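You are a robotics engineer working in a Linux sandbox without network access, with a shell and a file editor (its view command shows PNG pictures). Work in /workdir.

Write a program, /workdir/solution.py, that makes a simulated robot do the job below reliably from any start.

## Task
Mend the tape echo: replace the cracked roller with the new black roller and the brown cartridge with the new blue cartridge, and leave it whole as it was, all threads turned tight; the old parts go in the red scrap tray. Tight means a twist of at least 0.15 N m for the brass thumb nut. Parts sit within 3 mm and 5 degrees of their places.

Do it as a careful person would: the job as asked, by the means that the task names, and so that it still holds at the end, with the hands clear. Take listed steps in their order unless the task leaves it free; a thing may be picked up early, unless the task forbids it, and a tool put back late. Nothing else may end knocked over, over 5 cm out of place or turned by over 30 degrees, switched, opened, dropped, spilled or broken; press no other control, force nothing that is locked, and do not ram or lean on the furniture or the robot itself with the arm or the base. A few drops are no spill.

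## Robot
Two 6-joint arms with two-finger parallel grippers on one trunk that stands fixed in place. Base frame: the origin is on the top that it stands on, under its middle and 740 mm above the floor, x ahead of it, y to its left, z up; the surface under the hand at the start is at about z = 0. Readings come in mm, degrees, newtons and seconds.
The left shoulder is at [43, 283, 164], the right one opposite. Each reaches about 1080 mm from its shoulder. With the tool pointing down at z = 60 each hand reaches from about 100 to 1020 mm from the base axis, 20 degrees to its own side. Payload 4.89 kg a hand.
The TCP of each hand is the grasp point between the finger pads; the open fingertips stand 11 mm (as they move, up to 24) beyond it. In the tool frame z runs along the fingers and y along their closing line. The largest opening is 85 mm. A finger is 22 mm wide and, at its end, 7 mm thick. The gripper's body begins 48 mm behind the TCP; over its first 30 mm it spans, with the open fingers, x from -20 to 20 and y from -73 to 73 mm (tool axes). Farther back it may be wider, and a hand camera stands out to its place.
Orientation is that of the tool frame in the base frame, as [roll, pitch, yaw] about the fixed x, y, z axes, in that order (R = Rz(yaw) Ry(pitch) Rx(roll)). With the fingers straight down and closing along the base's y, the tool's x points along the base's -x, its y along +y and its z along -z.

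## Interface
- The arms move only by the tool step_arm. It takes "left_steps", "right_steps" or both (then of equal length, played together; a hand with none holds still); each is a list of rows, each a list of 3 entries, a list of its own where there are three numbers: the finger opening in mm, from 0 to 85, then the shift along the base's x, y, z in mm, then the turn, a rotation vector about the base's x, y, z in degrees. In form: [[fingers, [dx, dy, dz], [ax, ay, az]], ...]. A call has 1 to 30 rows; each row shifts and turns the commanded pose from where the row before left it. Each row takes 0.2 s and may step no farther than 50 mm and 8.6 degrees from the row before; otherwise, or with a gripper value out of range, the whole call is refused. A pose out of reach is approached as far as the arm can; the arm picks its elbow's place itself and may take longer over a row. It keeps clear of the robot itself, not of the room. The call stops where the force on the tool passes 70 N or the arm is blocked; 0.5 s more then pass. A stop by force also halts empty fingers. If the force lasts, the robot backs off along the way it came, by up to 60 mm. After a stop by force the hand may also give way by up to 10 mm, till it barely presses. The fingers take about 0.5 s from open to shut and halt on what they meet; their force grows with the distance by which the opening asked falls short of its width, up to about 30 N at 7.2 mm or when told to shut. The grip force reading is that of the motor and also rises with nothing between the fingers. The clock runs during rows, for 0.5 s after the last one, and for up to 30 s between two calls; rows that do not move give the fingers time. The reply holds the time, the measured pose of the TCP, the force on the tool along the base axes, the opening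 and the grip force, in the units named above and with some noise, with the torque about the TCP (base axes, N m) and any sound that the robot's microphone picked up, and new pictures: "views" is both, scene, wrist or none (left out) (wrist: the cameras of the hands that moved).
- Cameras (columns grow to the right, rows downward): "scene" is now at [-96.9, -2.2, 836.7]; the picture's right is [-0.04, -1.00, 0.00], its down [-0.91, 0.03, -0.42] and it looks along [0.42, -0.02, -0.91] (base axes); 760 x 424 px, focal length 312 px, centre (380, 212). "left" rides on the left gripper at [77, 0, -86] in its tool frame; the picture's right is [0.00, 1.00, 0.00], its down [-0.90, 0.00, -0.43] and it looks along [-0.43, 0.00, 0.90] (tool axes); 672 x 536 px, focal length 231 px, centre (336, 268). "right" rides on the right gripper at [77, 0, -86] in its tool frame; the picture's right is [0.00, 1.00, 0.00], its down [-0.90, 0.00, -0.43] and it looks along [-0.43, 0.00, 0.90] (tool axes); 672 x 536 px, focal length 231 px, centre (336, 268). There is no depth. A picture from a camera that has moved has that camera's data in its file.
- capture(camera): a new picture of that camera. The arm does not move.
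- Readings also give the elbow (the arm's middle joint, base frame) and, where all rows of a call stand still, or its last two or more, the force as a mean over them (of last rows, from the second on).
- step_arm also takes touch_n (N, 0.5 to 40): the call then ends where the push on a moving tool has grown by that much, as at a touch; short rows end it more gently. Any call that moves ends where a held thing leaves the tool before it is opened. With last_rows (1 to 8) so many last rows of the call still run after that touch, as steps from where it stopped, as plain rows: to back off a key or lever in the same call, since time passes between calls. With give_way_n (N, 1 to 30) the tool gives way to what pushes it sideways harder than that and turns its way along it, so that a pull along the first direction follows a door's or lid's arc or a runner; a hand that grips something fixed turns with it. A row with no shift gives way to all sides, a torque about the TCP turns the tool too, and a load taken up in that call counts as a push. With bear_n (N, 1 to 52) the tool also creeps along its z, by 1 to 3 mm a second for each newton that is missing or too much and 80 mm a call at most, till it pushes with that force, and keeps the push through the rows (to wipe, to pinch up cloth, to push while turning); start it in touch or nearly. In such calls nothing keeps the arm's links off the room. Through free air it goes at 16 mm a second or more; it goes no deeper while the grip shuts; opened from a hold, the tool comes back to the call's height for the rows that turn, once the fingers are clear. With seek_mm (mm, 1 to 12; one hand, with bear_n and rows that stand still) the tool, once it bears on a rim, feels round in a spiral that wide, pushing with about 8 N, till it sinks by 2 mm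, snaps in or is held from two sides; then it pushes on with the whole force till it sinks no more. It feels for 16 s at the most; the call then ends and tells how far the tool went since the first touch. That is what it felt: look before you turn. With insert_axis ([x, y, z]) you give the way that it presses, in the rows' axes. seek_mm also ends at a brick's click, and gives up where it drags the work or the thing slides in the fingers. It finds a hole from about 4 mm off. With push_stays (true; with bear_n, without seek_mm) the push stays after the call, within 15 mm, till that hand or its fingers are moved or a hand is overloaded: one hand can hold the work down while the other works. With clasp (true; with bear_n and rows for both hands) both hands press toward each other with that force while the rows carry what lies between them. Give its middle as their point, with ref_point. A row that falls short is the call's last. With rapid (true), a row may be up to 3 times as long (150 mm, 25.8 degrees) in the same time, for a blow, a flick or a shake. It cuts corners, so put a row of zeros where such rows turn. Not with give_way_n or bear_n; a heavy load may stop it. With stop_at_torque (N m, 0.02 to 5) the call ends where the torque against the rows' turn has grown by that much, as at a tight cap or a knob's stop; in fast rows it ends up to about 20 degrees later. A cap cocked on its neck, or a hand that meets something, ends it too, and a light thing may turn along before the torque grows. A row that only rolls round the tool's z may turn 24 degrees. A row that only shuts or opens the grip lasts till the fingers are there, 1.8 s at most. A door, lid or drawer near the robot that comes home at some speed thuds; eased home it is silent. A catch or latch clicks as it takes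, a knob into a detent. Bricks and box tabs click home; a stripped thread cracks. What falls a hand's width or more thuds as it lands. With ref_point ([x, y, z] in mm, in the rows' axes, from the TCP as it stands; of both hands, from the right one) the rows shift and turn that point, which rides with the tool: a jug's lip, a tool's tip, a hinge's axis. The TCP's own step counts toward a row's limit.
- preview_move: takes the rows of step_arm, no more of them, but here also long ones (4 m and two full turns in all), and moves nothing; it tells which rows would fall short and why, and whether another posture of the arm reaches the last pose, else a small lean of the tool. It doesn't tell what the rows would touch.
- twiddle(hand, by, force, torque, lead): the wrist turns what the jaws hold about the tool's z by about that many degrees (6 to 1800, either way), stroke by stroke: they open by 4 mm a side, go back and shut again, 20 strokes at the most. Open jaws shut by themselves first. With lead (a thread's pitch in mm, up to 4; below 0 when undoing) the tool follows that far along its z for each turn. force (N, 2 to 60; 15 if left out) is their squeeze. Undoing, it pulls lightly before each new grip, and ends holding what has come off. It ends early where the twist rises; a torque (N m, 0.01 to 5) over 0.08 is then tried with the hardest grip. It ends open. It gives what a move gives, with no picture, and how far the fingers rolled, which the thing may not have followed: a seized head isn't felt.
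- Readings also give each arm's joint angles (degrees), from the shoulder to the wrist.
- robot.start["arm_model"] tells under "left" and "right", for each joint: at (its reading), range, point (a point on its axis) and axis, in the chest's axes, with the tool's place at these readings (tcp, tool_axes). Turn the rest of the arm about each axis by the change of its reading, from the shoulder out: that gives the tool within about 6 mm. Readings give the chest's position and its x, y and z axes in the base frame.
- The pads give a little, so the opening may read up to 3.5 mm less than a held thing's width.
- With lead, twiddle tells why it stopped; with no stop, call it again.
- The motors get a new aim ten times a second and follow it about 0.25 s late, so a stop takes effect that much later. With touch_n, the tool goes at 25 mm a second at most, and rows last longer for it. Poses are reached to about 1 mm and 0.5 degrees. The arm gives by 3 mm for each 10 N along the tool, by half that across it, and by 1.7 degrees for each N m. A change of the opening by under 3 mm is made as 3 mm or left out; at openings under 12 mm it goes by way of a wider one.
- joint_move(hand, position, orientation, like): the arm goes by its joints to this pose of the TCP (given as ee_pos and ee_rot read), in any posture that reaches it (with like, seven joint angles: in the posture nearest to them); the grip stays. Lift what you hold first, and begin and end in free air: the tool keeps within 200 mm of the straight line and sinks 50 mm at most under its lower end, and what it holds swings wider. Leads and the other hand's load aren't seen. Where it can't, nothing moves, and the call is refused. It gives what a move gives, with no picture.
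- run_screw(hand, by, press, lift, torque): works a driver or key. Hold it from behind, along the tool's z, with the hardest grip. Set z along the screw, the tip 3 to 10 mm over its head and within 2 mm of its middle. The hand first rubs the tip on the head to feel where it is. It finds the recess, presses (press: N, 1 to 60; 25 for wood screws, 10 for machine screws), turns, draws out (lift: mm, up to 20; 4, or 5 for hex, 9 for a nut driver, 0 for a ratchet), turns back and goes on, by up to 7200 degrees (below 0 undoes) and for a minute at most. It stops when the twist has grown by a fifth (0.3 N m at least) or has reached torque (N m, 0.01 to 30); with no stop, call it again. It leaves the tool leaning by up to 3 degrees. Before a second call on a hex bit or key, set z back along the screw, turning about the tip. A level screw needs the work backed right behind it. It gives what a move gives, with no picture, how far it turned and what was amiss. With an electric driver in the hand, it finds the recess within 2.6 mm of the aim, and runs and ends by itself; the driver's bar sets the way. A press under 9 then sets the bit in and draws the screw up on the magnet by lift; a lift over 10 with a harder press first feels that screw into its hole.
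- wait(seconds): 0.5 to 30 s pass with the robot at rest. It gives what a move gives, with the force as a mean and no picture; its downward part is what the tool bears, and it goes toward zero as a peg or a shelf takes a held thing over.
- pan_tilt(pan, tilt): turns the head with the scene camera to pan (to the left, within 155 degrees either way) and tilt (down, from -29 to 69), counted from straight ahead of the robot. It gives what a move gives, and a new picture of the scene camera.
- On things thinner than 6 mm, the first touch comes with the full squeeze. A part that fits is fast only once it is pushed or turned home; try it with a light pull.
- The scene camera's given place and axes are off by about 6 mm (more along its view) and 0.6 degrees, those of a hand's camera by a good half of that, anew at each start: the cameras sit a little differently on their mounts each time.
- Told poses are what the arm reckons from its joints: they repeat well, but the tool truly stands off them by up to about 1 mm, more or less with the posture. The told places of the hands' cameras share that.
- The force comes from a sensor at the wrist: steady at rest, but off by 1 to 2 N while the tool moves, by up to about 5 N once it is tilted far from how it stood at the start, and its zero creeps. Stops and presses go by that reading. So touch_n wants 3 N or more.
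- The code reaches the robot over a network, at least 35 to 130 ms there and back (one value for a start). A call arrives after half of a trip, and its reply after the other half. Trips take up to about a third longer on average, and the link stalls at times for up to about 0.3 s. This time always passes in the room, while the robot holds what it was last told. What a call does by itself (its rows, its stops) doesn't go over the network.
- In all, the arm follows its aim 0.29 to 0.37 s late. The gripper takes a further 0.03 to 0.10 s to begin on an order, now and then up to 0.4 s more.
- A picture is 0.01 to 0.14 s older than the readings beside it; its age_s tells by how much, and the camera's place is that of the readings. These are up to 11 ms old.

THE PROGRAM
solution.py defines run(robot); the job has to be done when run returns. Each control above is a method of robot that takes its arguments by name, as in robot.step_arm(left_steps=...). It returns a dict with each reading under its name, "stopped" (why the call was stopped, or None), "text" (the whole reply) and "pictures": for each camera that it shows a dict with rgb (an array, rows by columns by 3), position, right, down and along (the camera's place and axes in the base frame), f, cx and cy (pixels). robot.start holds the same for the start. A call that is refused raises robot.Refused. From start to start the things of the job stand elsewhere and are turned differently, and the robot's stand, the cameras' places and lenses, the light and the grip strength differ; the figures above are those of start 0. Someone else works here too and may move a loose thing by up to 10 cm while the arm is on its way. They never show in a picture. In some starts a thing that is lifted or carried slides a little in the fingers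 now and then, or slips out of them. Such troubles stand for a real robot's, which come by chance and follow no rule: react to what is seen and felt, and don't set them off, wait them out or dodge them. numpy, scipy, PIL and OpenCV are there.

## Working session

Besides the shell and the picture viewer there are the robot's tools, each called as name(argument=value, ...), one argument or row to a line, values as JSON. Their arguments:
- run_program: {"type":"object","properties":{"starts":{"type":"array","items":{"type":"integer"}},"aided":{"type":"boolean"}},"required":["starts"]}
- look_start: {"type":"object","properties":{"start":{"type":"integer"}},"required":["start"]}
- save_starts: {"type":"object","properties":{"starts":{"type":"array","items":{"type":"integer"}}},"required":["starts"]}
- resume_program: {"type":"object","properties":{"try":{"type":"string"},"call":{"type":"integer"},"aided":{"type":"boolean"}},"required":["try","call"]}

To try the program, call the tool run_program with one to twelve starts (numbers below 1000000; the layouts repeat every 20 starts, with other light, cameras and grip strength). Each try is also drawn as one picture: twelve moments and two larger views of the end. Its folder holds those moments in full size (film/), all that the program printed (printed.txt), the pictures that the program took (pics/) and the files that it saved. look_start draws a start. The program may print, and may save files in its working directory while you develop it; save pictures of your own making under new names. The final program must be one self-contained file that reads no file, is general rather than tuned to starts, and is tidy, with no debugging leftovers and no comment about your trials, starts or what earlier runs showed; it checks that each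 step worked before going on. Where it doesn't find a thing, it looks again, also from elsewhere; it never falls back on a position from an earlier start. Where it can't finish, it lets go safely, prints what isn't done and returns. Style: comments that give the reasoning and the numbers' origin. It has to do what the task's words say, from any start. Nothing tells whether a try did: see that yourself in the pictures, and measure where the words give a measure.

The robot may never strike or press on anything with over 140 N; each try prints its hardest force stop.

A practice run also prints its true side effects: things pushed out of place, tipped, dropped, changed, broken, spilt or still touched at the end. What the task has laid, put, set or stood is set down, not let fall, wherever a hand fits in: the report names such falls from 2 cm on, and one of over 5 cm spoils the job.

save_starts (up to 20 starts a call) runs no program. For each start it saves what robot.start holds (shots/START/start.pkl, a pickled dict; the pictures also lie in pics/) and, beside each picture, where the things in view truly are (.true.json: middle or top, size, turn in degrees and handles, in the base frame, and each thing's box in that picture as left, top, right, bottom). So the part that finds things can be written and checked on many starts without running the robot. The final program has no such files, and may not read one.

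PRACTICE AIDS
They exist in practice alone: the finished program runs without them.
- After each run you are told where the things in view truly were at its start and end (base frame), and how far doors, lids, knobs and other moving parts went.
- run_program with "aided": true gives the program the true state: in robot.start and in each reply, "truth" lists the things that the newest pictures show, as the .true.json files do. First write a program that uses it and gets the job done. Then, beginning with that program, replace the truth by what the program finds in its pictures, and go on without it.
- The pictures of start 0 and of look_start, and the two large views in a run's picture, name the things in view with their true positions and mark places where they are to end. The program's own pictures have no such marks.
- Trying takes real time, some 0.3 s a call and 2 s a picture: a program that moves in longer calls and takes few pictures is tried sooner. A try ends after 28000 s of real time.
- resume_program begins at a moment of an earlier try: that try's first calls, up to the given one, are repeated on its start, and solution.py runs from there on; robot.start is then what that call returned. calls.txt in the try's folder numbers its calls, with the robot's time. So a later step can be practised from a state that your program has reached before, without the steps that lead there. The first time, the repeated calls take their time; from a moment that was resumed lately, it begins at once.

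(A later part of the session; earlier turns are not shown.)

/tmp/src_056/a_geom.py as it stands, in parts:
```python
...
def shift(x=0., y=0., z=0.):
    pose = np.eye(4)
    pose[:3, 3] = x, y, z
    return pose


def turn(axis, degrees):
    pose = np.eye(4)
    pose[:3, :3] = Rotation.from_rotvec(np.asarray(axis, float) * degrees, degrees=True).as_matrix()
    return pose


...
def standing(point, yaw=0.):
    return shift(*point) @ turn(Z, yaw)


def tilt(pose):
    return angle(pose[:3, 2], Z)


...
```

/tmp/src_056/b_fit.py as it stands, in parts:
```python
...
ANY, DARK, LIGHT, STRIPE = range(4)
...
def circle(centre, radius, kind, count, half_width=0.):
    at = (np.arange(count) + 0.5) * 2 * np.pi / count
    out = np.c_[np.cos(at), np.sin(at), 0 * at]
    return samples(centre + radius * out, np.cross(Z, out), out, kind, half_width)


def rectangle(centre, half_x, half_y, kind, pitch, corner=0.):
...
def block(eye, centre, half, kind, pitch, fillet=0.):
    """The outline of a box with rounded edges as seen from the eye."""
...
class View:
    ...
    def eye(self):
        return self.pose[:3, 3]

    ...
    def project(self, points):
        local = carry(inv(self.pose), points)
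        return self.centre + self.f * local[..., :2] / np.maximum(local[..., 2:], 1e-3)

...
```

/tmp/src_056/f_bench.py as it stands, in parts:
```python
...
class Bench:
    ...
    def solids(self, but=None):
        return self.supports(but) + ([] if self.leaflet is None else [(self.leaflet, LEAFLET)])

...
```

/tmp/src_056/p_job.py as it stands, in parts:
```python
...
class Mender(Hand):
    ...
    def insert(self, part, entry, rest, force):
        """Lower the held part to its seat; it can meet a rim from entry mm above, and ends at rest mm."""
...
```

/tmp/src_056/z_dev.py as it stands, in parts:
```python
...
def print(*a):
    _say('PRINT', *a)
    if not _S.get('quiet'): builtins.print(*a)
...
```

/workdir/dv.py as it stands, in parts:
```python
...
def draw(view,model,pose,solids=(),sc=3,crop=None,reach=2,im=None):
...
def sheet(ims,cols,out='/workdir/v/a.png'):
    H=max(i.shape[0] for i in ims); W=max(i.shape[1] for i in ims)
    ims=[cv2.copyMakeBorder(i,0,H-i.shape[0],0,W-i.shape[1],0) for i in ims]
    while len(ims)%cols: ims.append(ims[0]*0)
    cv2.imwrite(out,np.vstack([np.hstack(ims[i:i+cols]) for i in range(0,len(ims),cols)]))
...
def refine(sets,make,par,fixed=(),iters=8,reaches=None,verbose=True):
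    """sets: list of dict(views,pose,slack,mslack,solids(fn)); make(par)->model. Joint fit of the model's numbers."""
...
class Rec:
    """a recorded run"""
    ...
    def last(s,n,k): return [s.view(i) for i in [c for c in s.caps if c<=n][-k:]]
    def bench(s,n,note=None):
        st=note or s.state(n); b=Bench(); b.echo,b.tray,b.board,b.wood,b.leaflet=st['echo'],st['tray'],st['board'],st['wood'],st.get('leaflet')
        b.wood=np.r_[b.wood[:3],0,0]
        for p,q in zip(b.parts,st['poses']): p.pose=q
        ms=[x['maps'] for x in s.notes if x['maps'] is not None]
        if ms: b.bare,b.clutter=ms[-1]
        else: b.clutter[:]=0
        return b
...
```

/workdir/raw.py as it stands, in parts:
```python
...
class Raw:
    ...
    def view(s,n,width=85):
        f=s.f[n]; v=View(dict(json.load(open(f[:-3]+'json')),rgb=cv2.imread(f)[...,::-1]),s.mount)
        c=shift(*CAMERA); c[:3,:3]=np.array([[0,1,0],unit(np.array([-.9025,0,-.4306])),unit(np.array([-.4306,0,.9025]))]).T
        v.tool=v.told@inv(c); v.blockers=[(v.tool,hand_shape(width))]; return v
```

```bash
cd /workdir; cat dv.py; echo ------; cat why.py; echo ------; cat /tmp/g4.py; echo -----; cat raw.py; echo ----; cat id2.py; nproc
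```

```text
"""offline helpers"""
import pickle,glob,sys,os
for _f in sorted(glob.glob('/workdir/src/[a-y]_*.py')): exec(compile(open(_f).read(),_f,'exec'))
np.set_printoptions(precision=2,suppress=True,linewidth=170)
def load(f): return pickle.load(open(f if f.endswith('pkl') else f+'.pkl','rb'))
def tool(r,h):
    T=shift(*r[h+'_ee_pos']); T[:3,:3]=Rotation.from_euler('xyz',r[h+'_ee_rot'],degrees=True).as_matrix(); return T
def oldview(f,mount=np.eye(4)):
    d=load(f); r=d['read']; bl=[]
    for h in ('left','right'):
        if norm(d['pic']['position']-r[h+'_ee_pos'])<130: bl=[(tool(r,h),hand_shape(r[h+'_width']))]
    v=View(d['pic'],mount,bl); v.truth=d['truth']; v.read=r; v.name=f; return v
def tr(truth,name): return [t for t in truth if name in t['name'] and 'centre' in t]
def echo_true(truth):
    t=tr(truth,'green tape')[0]; return standing(t['centre'][:2]+[0],t['yaw']+90)
def draw(view,model,pose,solids=(),sc=3,crop=None,reach=2,im=None):
    if im is None: im=cv2.resize((255*(np.clip(view.rgb,0,255)[...,::-1]/255)**.8).astype('u1'),None,fx=sc,fy=sc,interpolation=cv2.INTER_CUBIC)
    rows,off,con,gain=match(view,model,pose,reach,solids); px=view.project(carry(pose,rows[:,:3]))
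    for p,o,c in zip(px,off,con):
        ok=c>EDGE_SEEN and abs(o)<1
        cv2.circle(im,tuple(np.round((p+.5)*sc-.5).astype(int).tolist()),1,(0,255,0) if ok else (255,0,255),-1)
    if crop:
        c=np.round(view.project(pose[:3,3])*sc).astype(int); im=cv2.getRectSubPix(im,(crop,crop),(float(c[0]),float(c[1])))
    return im[::-1,::-1].copy()
def sheet(ims,cols,out='/workdir/v/a.png'):
    H=max(i.shape[0] for i in ims); W=max(i.shape[1] for i in ims)
    ims=[cv2.copyMakeBorder(i,0,H-i.shape[0],0,W-i.shape[1],0) for i in ims]
    while len(ims)%cols: ims.append(ims[0]*0)
    cv2.imwrite(out,np.vstack([np.hstack(ims[i:i+cols]) for i in range(0,len(ims),cols)]))
def label(im,s): cv2.putText(im,s,(3,14),0,.45,(0,255,255),1); return im
def refine(sets,make,par,fixed=(),iters=8,reaches=None,verbose=True):
    """sets: list of dict(views,pose,slack,mslack,solids(fn)); make(par)->model. Joint fit of the model's numbers."""
    keys=[k for k in par if k not in fixed]; n=len(keys)
    for it in range(iters):
        reach=(reaches or [4,3,3,2,2,2,1.5,1.5,1.5,1.5])[it]
        A=np.eye(n)/9; b=np.zeros(n); model=make(par); rs=[]
        for S in sets:
            sol=S.get('solids',lambda P:[])
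            S['pose'],S['q']=fit(S['views'],model,S['pose'],S['slack'],(reach,)*2,sol(S['pose']),S.get('mslack'))
            pose=S['pose']; N=np.zeros((n+12,n+12)); N[n:,n:]=np.diag(1/np.r_[S['slack'],S.get('mslack') or [1e-4]*6]**2); g=np.zeros(n+12)
            for v in S['views']:
                eye=carry(inv(pose),v.eye); base=model(eye); vis=v.sees(carry(pose,base[:,:3]),sol(pose))
                rows,off,con,gain=match(v,model,pose,reach,sol(pose)); tc=inv(v.pose)@pose; own=gain@tc[:3,:3]; J=[]
                if not len(rows): continue
                for k in keys:
                    m=make({**par,k:par[k]+1e-4})(eye)
                    J.append((((m-base)[vis,:3]/1e-4)*own).sum(1) if m.shape==base.shape else 0*off)
                J=np.c_[np.clip(np.array(J).T,-50,50),own,np.radians(np.cross(rows[:,:3],own)),-gain,-np.radians(np.cross(carry(tc,rows[:,:3]),gain))]
                w=np.clip(con/EDGE_SEEN-.5,0,1)/(1+(off/(.4*reach))**2); N+=J.T*w@J; g+=J.T*w@off; rs.append(off[con>EDGE_SEEN])
            K=N[:n,n:]@inv(N[n:,n:]); A+=N[:n,:n]-K@N[n:,:n]; b+=g[:n]-K@g[n:]
        d=np.linalg.solve(A,b); par={**par,**{k:par[k]+x for k,x in zip(keys,d)}}
    if verbose: print({k:round(float(x),2) for k,x in par.items()},'median |res|',np.median(abs(np.concatenate(rs))).round(3))
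    return par
def note(*a): pass
class Rec:
    """a recorded run"""
    def __init__(s,run):
        s.dir='/workdir/runs/'+run; s.calls=[]; s.notes=[]; f=open(s.dir+'/rec.pkl','rb')
        while True:
            try: e=pickle.load(f)
            except Exception: break
            if e[0]=='note': s.notes.append({**e[1],**e[2]})
            else: s.calls.append(e)
        s.caps=[i for i,c in enumerate(s.calls) if c[0]=='capture']
        s.files=dict(zip(s.caps,[f for f in sorted(glob.glob(s.dir+'/pics/*_left.png'),key=lambda f:int(os.path.basename(f).split('_')[0])) if '/000_' not in f]))
    def reply(s,n):
        while 'left_ee_pos' not in s.calls[n][2]: n-=1
        return s.calls[n][2]
    def state(s,n): return ([x for x in s.notes if x['n']>=n] or s.notes[-1:])[0]
    def view(s,n,mount=None):
        r=s.reply(n); pic=dict(s.calls[n][2]['pictures']['left'],rgb=cv2.imread(s.files[n])[...,::-1])
        v=View(pic,s.state(n)['mount'] if mount is None else mount,[(tool(r,'left'),hand_shape(r['left_width']))]); v.truth=s.calls[n][2].get('truth'); v.tool=tool(r,'left'); v.n=n; return v
    def last(s,n,k): return [s.view(i) for i in [c for c in s.caps if c<=n][-k:]]
    def bench(s,n,note=None):
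        st=note or s.state(n); b=Bench(); b.echo,b.tray,b.board,b.wood,b.leaflet=st['echo'],st['tray'],st['board'],st['wood'],st.get('leaflet')
        b.wood=np.r_[b.wood[:3],0,0]
        for p,q in zip(b.parts,st['poses']): p.pose=q
        ms=[x['maps'] for x in s.notes if x['maps'] is not None]
        if ms: b.bare,b.clutter=ms[-1]
        else: b.clutter[:]=0
        return b
def part_of(b,name): return [p for p in b.parts if p.name==name][0]
------
from dv import *
import collections,time
class Fake:
    def __init__(s,r): s.start=r.calls[0][2]
def setup(run,name,n=None):
    r=Rec(run); m=Mender(Fake(r))
    x=[x for x in r.notes if x['tag']=='inspect' and x['name']==name and (n is None or x['n']<=n)][-1]
    m.bench=r.bench(0,x); p=part_of(m.bench,name); p.pose=x['pose']; m.arm.reply=r.reply(x['n']); m.arm.aim=m.arm.pose; m.arm.can_follow=lambda p:True; m.arm.mount=x['mount']
    return r,m,p,x
def why(m,p,tool,openings):
    b=m.bench; local=np.vstack([hull_points(hand_shape(o),7) for o in openings]); pts=carry(tool,local)
    names=[k for k,v in (('echo',b.echo),('tray',b.tray),('board',b.board)) if v is not None]+[q.name for q in b.parts if q is not p and q.pose is not None]+['leaflet']
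    out={n:(round(clearance(pts,[s]),1),round(clearance(pts[local[:,2]<-30],[s]),1)) for n,s in zip(names,b.solids(p)) if clearance(pts,[s])<9}
    j=m.arm.posture(tool)
    if j is not None:
        links=m.arm.link_points(j); h=cv2.dilate(b.heights(p),disc(58)); out['links']=round((links[:,2]-h[cell_of(links)]).min()-58)
    else: out['posture']=None
    out['clut']=round(float((pts[:,2]+25-b.clutter[cell_of(pts)]).min())); out['z']=round(pts[:,2].min(),1)
    return out
------
import sys; sys.path.insert(0,'/workdir')
from dv import *
ims=[]
for run,n,c,yaw in (('054_start62306',193,(354,-72),-16),('054_start62408',489,(482,-40),1)):
    R=Rec(run); b=R.bench(n); V=R.last(n,2); P=standing((*c,5),yaw)@turn(Y,180)
    P,q=fit(V,COVER.edges,P,FREE,(4,3,2,2),b.solids(b.cover)); print(q,P[:3,3],tilt(P))
    v=V[1]; ims.append(draw(v,COVER.edges,P,b.solids(b.cover),sc=2,crop=560))
    for v in V+[R.view(k) for k in R.caps if n<k<n+11]:
        pts=carry(P,[(x,y,-13) for x in (-20,0,20) for y in (-60,0,60)]); t=np.array([v.pick((v.tint-b.wood)[...,i],v.project(pts)[None])[0] for i in range(3)])
        print(v.n,t.min(1),t.max(1))
sheet(ims,2)
-----
"""views from an unaided try's pictures"""
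from dv import *
import json
class Raw:
    def __init__(s,run,full=True):
        s.f={int(os.path.basename(f).split('_')[0]):f for f in glob.glob('/workdir/runs/%s/pics/*_left.png'%run)}; s.ns=sorted(s.f)[1:]; s.mount=np.eye(4)
        b=s.b=Bench(); V=s.V=[s.view(n) for n in s.ns[:3]]; b.read_wood(V)
        if not full: return
        b.find_leaflet(V); b.find_echo(V)
        for p in (b.cover,*b.nuts): p.pose=b.seat(p)
        s.found,b.echo,s.mount=b.fit_echo_and_mount([s.view(n) for n in s.ns[3:9]])
        for p in (b.cover,*b.nuts): p.pose=b.seat(p)
        V=s.V=[s.view(n) for n in s.ns[:3]]; b.find_leaflet(V); b.find_tray(V); b.find_board(V); b.map_table(V); s.clutter=b.clutter.copy(); b.clutter[:]=0
        for p in b.parts: p.pose=None
    def view(s,n,width=85):
        f=s.f[n]; v=View(dict(json.load(open(f[:-3]+'json')),rgb=cv2.imread(f)[...,::-1]),s.mount)
        c=shift(*CAMERA); c[:3,:3]=np.array([[0,1,0],unit(np.array([-.9025,0,-.4306])),unit(np.array([-.4306,0,.9025]))]).T
        v.tool=v.told@inv(c); v.blockers=[(v.tool,hand_shape(width))]; return v
----
"""id2.py runs...: identify again after drops, with the guess that the program had"""
from dv import *
import time
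KEY={'red cap':'roller cap','new roller':'black roller','cover':'head cover'}; OFF={'nut':-1.6,'head cover':-20.4,'roller cap':.5}
pat=sys.argv[1]
for run in sys.argv[2:]:
    R=Rec(run); seen=set()
    for x in R.notes:
        if x['tag']!='inspect' or not any(q in x['name'] for q in pat.split(',')): continue
        n=x['n']; b=R.bench(n,x); p=part_of(b,x['name']); key='nut' if 'nut' in p.name else KEY.get(p.name,p.name)
        caps=[c for c in R.caps if c<=n][-2:]
        ts=[t for c in caps for t in tr(R.calls[c][2].get('truth') or [],key)]
        if not ts: continue
        mid=np.mean([R.reply(c)['left_ee_pos'] for c in caps],0); t=min(ts,key=lambda t:norm((t['centre']-mid)[:2]))
        if norm((t['centre']-mid)[:2])>90: continue
        old=norm(carry(x['pose'],OFF.get(key,0)*Z)-t['centre'])
        odd=t['tilt']>4 and not (key.endswith('roller') and t['tilt']>176) or old>3
        tag=(p.name,tuple(t['centre']),x['score']>.6)
        if not odd or sum(s==tag for s in seen)>0 and old<3: continue
        seen.add(tag); V=R.last(n,2)
        guess=shift(*(np.array(t["centre"])+((9,-7,0) if not p.kind.is_round else (4,-3,4)))); t0=time.time(); l,P=b.identify(V,p,guess); dt=time.time()-t0
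        print(run[1:3],run[9:],n,p.name[:12],'old %.2f t%.0f e%.0f | new %.2f t%.0f e%.1f | true t%s z%s'%(x['score'],tilt(x['pose']),old,l,tilt(P),norm(carry(P,OFF.get(key,0)*Z)-t['centre']),t['tilt'],t['centre'][2]),'%.0fs'%dt,flush=True)
2
```

```bash
cd /workdir; python3 deck.py runs/057_*; ls runs | tail -30; sed -n '1,400p' runs/054_start62306/log.txt | grep -n -E "DROP|PRINT|inspect|done" | cut -c1-200 | tail -30
```

```text
none 057_start90208
055_start70208
055_start70310
055_start70411
055_start70515
055_start70619
055_start70707
055_start70812
055_start70904
055_start71006
055_start71109
056_start80000
056_start80101
056_start80203
056_start80313
056_start80414
056_start80516
056_start80617
056_start80718
056_start80812
056_start80905
056_start81007
056_start81102
057_start90004
057_start90106
057_start90208
057_start90309
057_start90410
057_start90511
057_start90615
057_start90719
5:  * 4 done stow the idle arm  
18:  * 37 inspect blue cartridge 0.97 [350.2 256.1  17.3] tilt 0.0 yaw 105.2 | err [ 0.2  0.1 -0.7] t0 y15.0
21:  * 43 inspect new roller 0.79 [275.1 168.9  12.9] tilt 44.2 yaw -179.8 | err [ 0.1 -0.1 -0.1] t42 y20.0
22:  * 43 done find the things  
25:  * 49 inspect left thumb nut 0.90 [222.    4.8 123.2] tilt 0.0 yaw -6.9 | err [ 0.  -0.2 -0.4] t0 y-97.0
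71:  * 101 inspect left thumb nut 0.96 [190.5 163.9   8.2] tilt 0.0 yaw 0.1 | err [-0.5 -0.1 -0.4] t0 y-21.0
72:  * 101 done take off the left thumb nut  
75:  * 107 inspect right thumb nut 0.91 [ 201.5 -164.1  123.7] tilt 0.0 yaw -6.8 | err [-0.5 -1.1  0.1] t0 y-97.0
117:  * 151 DROP right thumb nut 0.00 [ 368.  -164.    40.2] tilt 0.3 yaw 0.0 | err [166.   -1.  -84.4] t0 y-97.0
120:PRINT Trying again: DROP.
125:  * 162 inspect right thumb nut 0.95 [ 352.8 -164.2    8.2] tilt 0.0 yaw -0.0 | err [-0.2 -1.2 -0.4] t0 y-13.0
126:  * 162 done take off the right thumb nut  
129:  * 168 inspect cover 0.93 [211.9 -79.6 126.2] tilt 0.0 yaw -6.8 | err [-0.1 -0.6 -1.2] t0 y-97.0
139:  * 182 DROP cover 0.00 [297.8 -49.9 175.6] tilt 0.2 yaw -2.9 | err [85.8 29.2 48.2] t0 y-97.0
142:PRINT Trying again: DROP.
147:  * 193 inspect cover 0.08 [305.  -91.5 141.1] tilt 27.6 yaw -103.9 | err [-46.6 -10.4  96. ] t180 y-106.0
153:  * 208 inspect cover 0.10 [ 200.9 -104.4   99. ] tilt 30.7 yaw 169.5 | err [-143.5  -36.4   54.5] t180 y-106.0
156:  * 214 inspect cover 0.15 [ 443.  -113.6   67.1] tilt 0.0 yaw -93.6 | err [ 89.  -41.6  19.7] t180 y-106.0
159:  * 220 inspect cover 0.11 [341.4   6.9 122.1] tilt 54.4 yaw 30.6 | err [-20.7  93.4  83.3] t180 y-106.0
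162:  * 226 inspect cover 0.09 [382.9  11.4  71.9] tilt 56.6 yaw 78.0 | err [23.9 67.1 33.6] t180 y-106.0
165:  * 232 inspect cover 0.10 [300.9 -42.   77.8] tilt 60.0 yaw -49.9 | err [-67.5  40.2  40.6] t180 y-106.0
168:  * 238 inspect cover 0.21 [ 464.1 -341.8   80.2] tilt 26.6 yaw -75.3 | err [ 109.2 -260.7   35. ] t180 y-106.0
177:  * 262 inspect cover 0.12 [139.7 -63.6  92.8] tilt 18.7 yaw -115.9 | err [-212.4   14.6   46.5] t180 y-106.0
180:  * 268 inspect cover 0.06 [224.2 -73.3  82.7] tilt 22.1 yaw -6.4 | err [-128.4    6.2   36.8] t180 y-106.0
183:  * 274 inspect cover 0.10 [ 407.3 -371.7   74.9] tilt 29.8 yaw -85.5 | err [  54.7 -289.7   30.2] t180 y-106.0
186:  * 280 inspect cover 0.12 [346.9 258.   83.3] tilt 22.1 yaw 158.5 | err [-14.2 326.9  37.4] t180 y-106.0
189:  * 286 inspect cover 0.21 [ 152.8 -102.4  102.2] tilt 29.8 yaw 3.0 | err [-201.9  -20.3   57.5] t180 y-106.0
192:  * 292 inspect cover 0.12 [ 433.3 -396.    83.9] tilt 29.2 yaw -120.4 | err [  79.7 -314.    39.1] t180 y-106.0
195:  * 298 inspect cover 0.23 [209.4 -43.  110.9] tilt 0.0 yaw 82.1 | err [-144.6   29.    63.5] t180 y-106.0
209:PRINT Stopped: the cover is not to be seen. Not done: take off the cover; pull off the red cap; scrap the cracked roller; fit the new roller; click on the red cap; scrap the brown cartridge; fit t
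```

View /workdir/v/a.png

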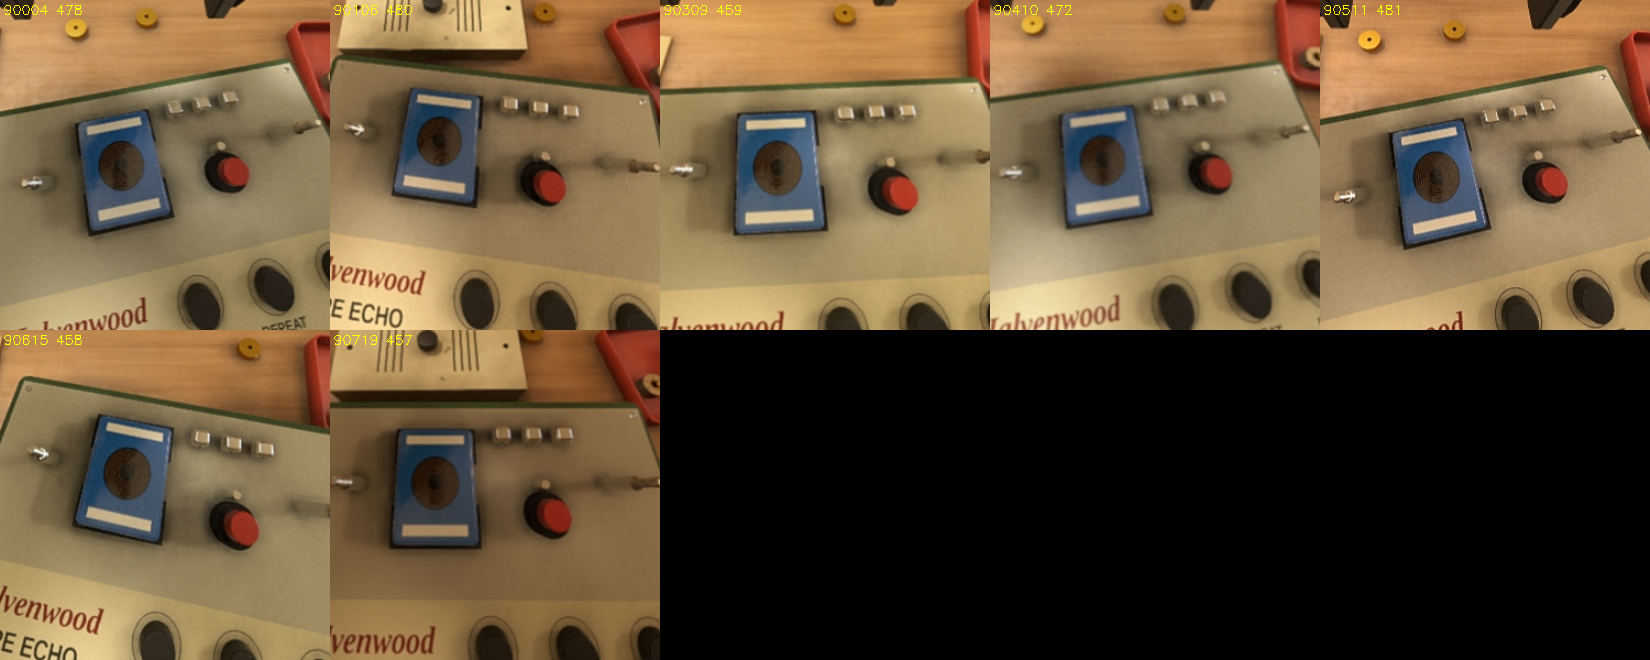

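```bash
cd /workdir; cat > /tmp/g5.py <<'E'
import sys; sys.path.insert(0,'/workdir')
from dv import *
from raw import Raw
ims=[]
def im_of(v,P,crop=600,sc=2):
    im=cv2.resize((255*(np.clip(v.rgb,0,255)[...,::-1]/255)**.8).astype('u1'),None,fx=sc,fy=sc,interpolation=cv2.INTER_CUBIC)
    c=np.round(v.project(P[:3,3])*sc).astype(int); return cv2.getRectSubPix(im,(crop,crop),(float(c[0]),float(c[1])))[::-1,::-1].copy()
for run,n,c,yaw in (('054_start62306',193,(354,-72),-16),('054_start62408',489,(482,-40),1)):
    R=Rec(run); b=R.bench(n); V=R.last(n,2); P=standing((*c,25),yaw)@turn(Y,180)
    print([t for t in V[1].truth if 'cover' in t['name']])
    for v in V: ims.append(im_of(v,P))
R=Raw('057_start90208'); P=shift(440,-48,25)
for n in (329,332): ims.append(im_of(R.view(n),P))
sheet(ims,3)
E
python3 /tmp/g5.py
```

```text
[{'name': 'cream head cover', 'centre': [354.0, -72.0, 27.0], 'size': [200.0, 100.0, 54.0], 'yaw': -106.0, 'tilt': 180, 'foot_top_z': [0.0, 54.0]}]
[{'name': 'cream head cover', 'centre': [482.0, -40.0, 27.0], 'size': [200.0, 100.0, 54.0], 'yaw': -89.0, 'tilt': 180, 'foot_top_z': [0.0, 54.0]}]
```

View /workdir/v/a.png

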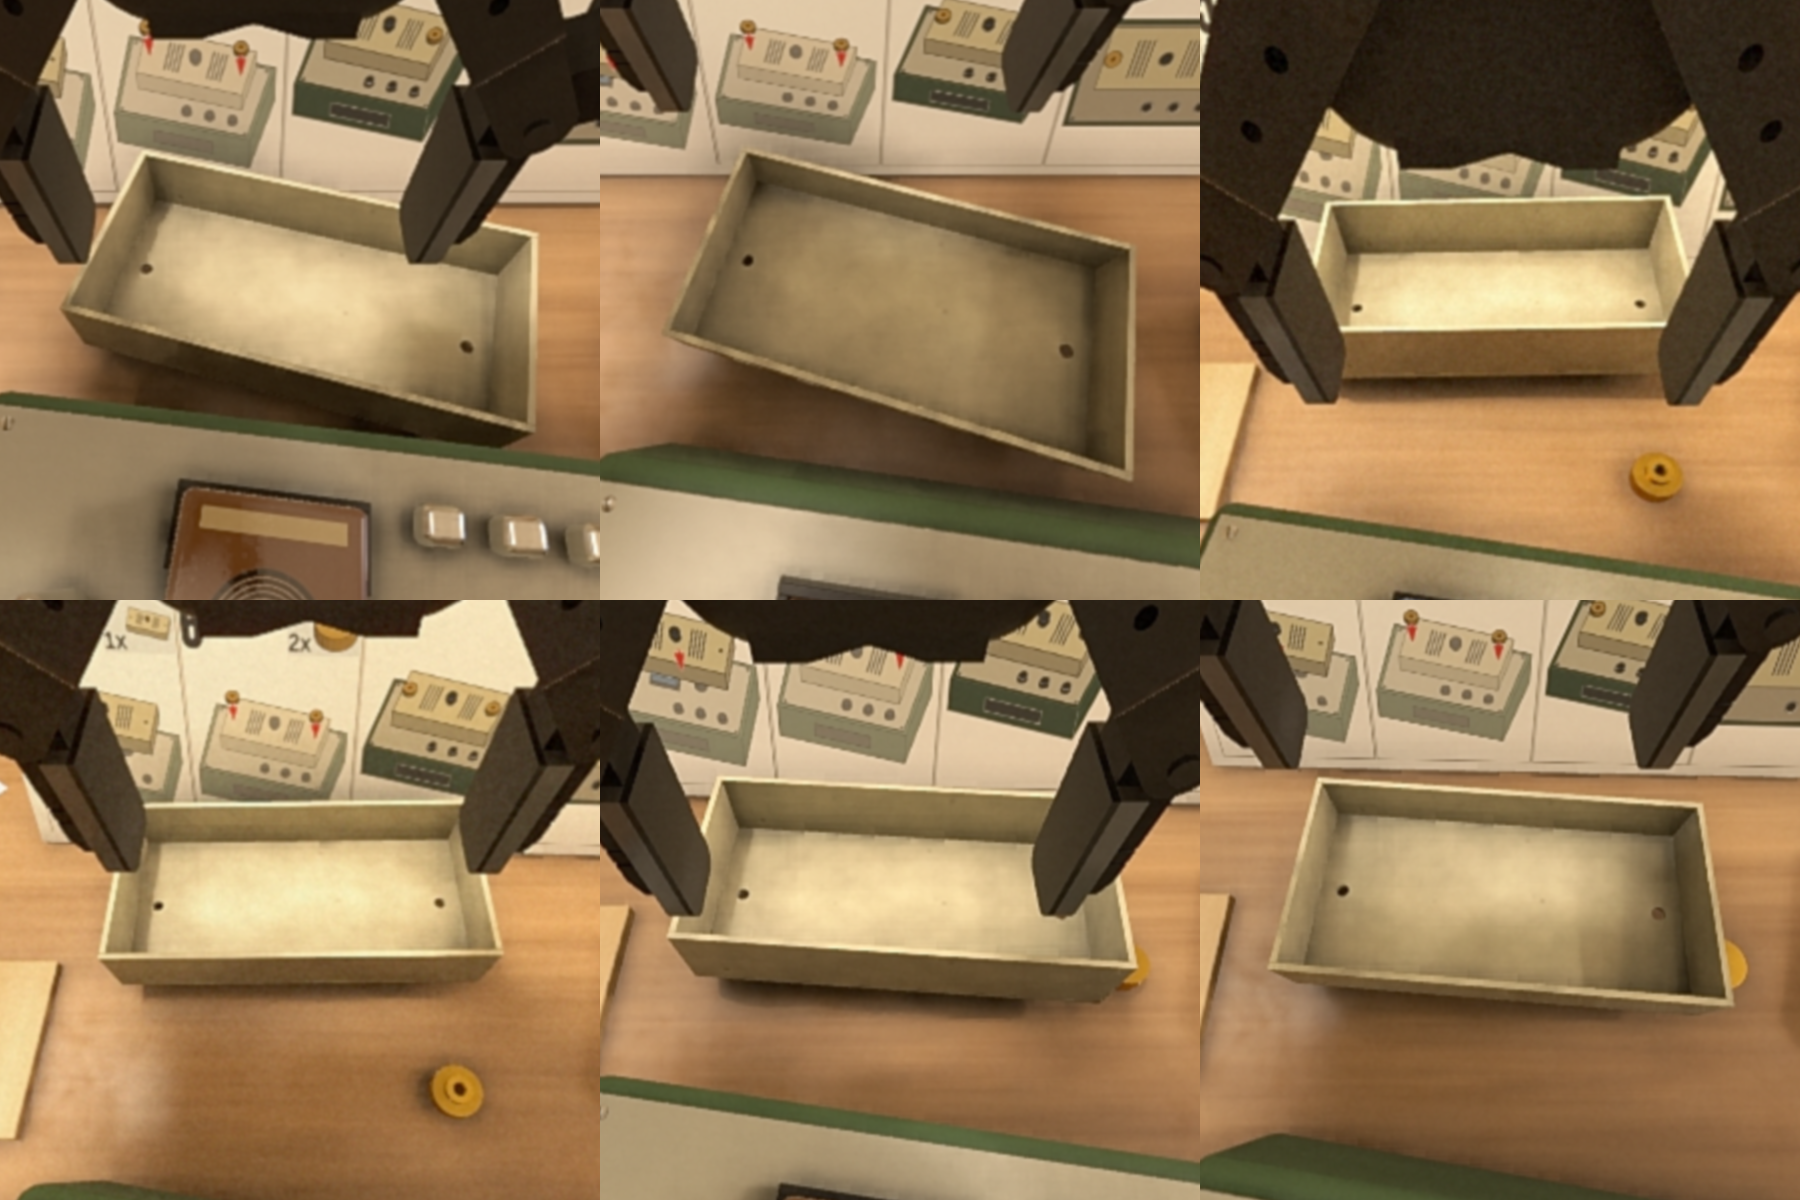

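```bash
cd /workdir; grep -n "close_on\|is_holding\|\.pinch(" src/*.py; cat > /tmp/g6.py <<'E'
import sys; sys.path.insert(0,'/workdir')
from dv import *
from raw import Raw
def make(p):
    def inside(eye):
        lip, floor = (rectangle(z * Z, 50-p['w'], 100-p['w'], ANY, 8, 4) for z in (-47.4, p['fz']))
        rim=rectangle(-47.4*Z,p['hx'],p['hy'],LIGHT,8,4)
        faces = ((eye - rim[:, :3]) * rim[:, 6:9]).sum(1) > 0
        lip[:,9]=DARK
        rows = np.vstack([floor] + [circle(np.array([0, y, p['fz']]), p['r'], DARK, 8) for y in (-85, 85)])
        through = rows[:, :3] + (eye - rows[:, :3]) * (-47.4 - rows[:, 2:3]) / (eye[2] - rows[:, 2:3])
        n=len(lip)
        return np.vstack([block(eye, -29.4 * Z, (p['hx'],p['hy'], 18), ANY, 8), lip[~faces[:n]] if n==len(faces) else lip, rim[faces], rows[(abs(through[:, :2]) < (46, 96)).all(1)]])
    return inside
sets=[]
for run,n,c,yaw in (('054_start62306',193,(354,-72),-16),('054_start62408',489,(482,-40),1)):
    R=Rec(run); b=R.bench(n); V=R.last(n,2); P=standing((*c,6.6),yaw)@turn(Y,180); S=b.solids(b.cover)
    sets.append(dict(views=V,pose=P,slack=[1,1,.5,.01,.01,1],solids=lambda P,S=S:S))
R=Raw('057_start90208'); S=R.b.solids()
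sets.append(dict(views=[R.view(329),R.view(332)],pose=standing((440,-48,6.6),-3)@turn(Y,180),slack=[3,3,.5,.01,.01,3],solids=lambda P,S=S:S))
par=refine(sets,make,dict(w=2.7,fz=-14,r=3.3,hx=49.99,hy=99.99),fixed=('hx','hy'),reaches=[3,3,2,2,2,1.5,1.5,1.5])
ims=[]
for s in sets:
    print(s['q'],s['pose'][:3,3],tilt(s['pose']))
    for v in s['views']: ims.append(draw(v,make(par),s['pose'],s['solids'](0),sc=2,crop=560))
sheet(ims,3)
E
python3 /tmp/g6.py
```

```text
src/n_hand.py:338:        self.close_on(part, width)
src/n_hand.py:346:    def close_on(self, part, width):
src/n_hand.py:348:        self.pinch(part, width)
src/n_hand.py:356:    def is_holding(self):
src/n_hand.py:361:        if self.held and not self.is_holding():
src/p_job.py:75:        if self.is_holding():
src/p_job.py:79:        if self.is_holding():
src/p_job.py:125:        self.pinch(nut, NUT.width)
{'w': 2.99, 'fz': -14.69, 'r': 2.93, 'hx': 49.99, 'hy': 99.99} median |res| 0.178
0.8218432918183473 [353.24 -72.58   5.42] 179.9956542393032
0.8936236105162444 [481.3  -39.47   6.3 ] 179.997404035557
0.9086447342802575 [440.23 -48.02   6.04] 179.99425505666997
```

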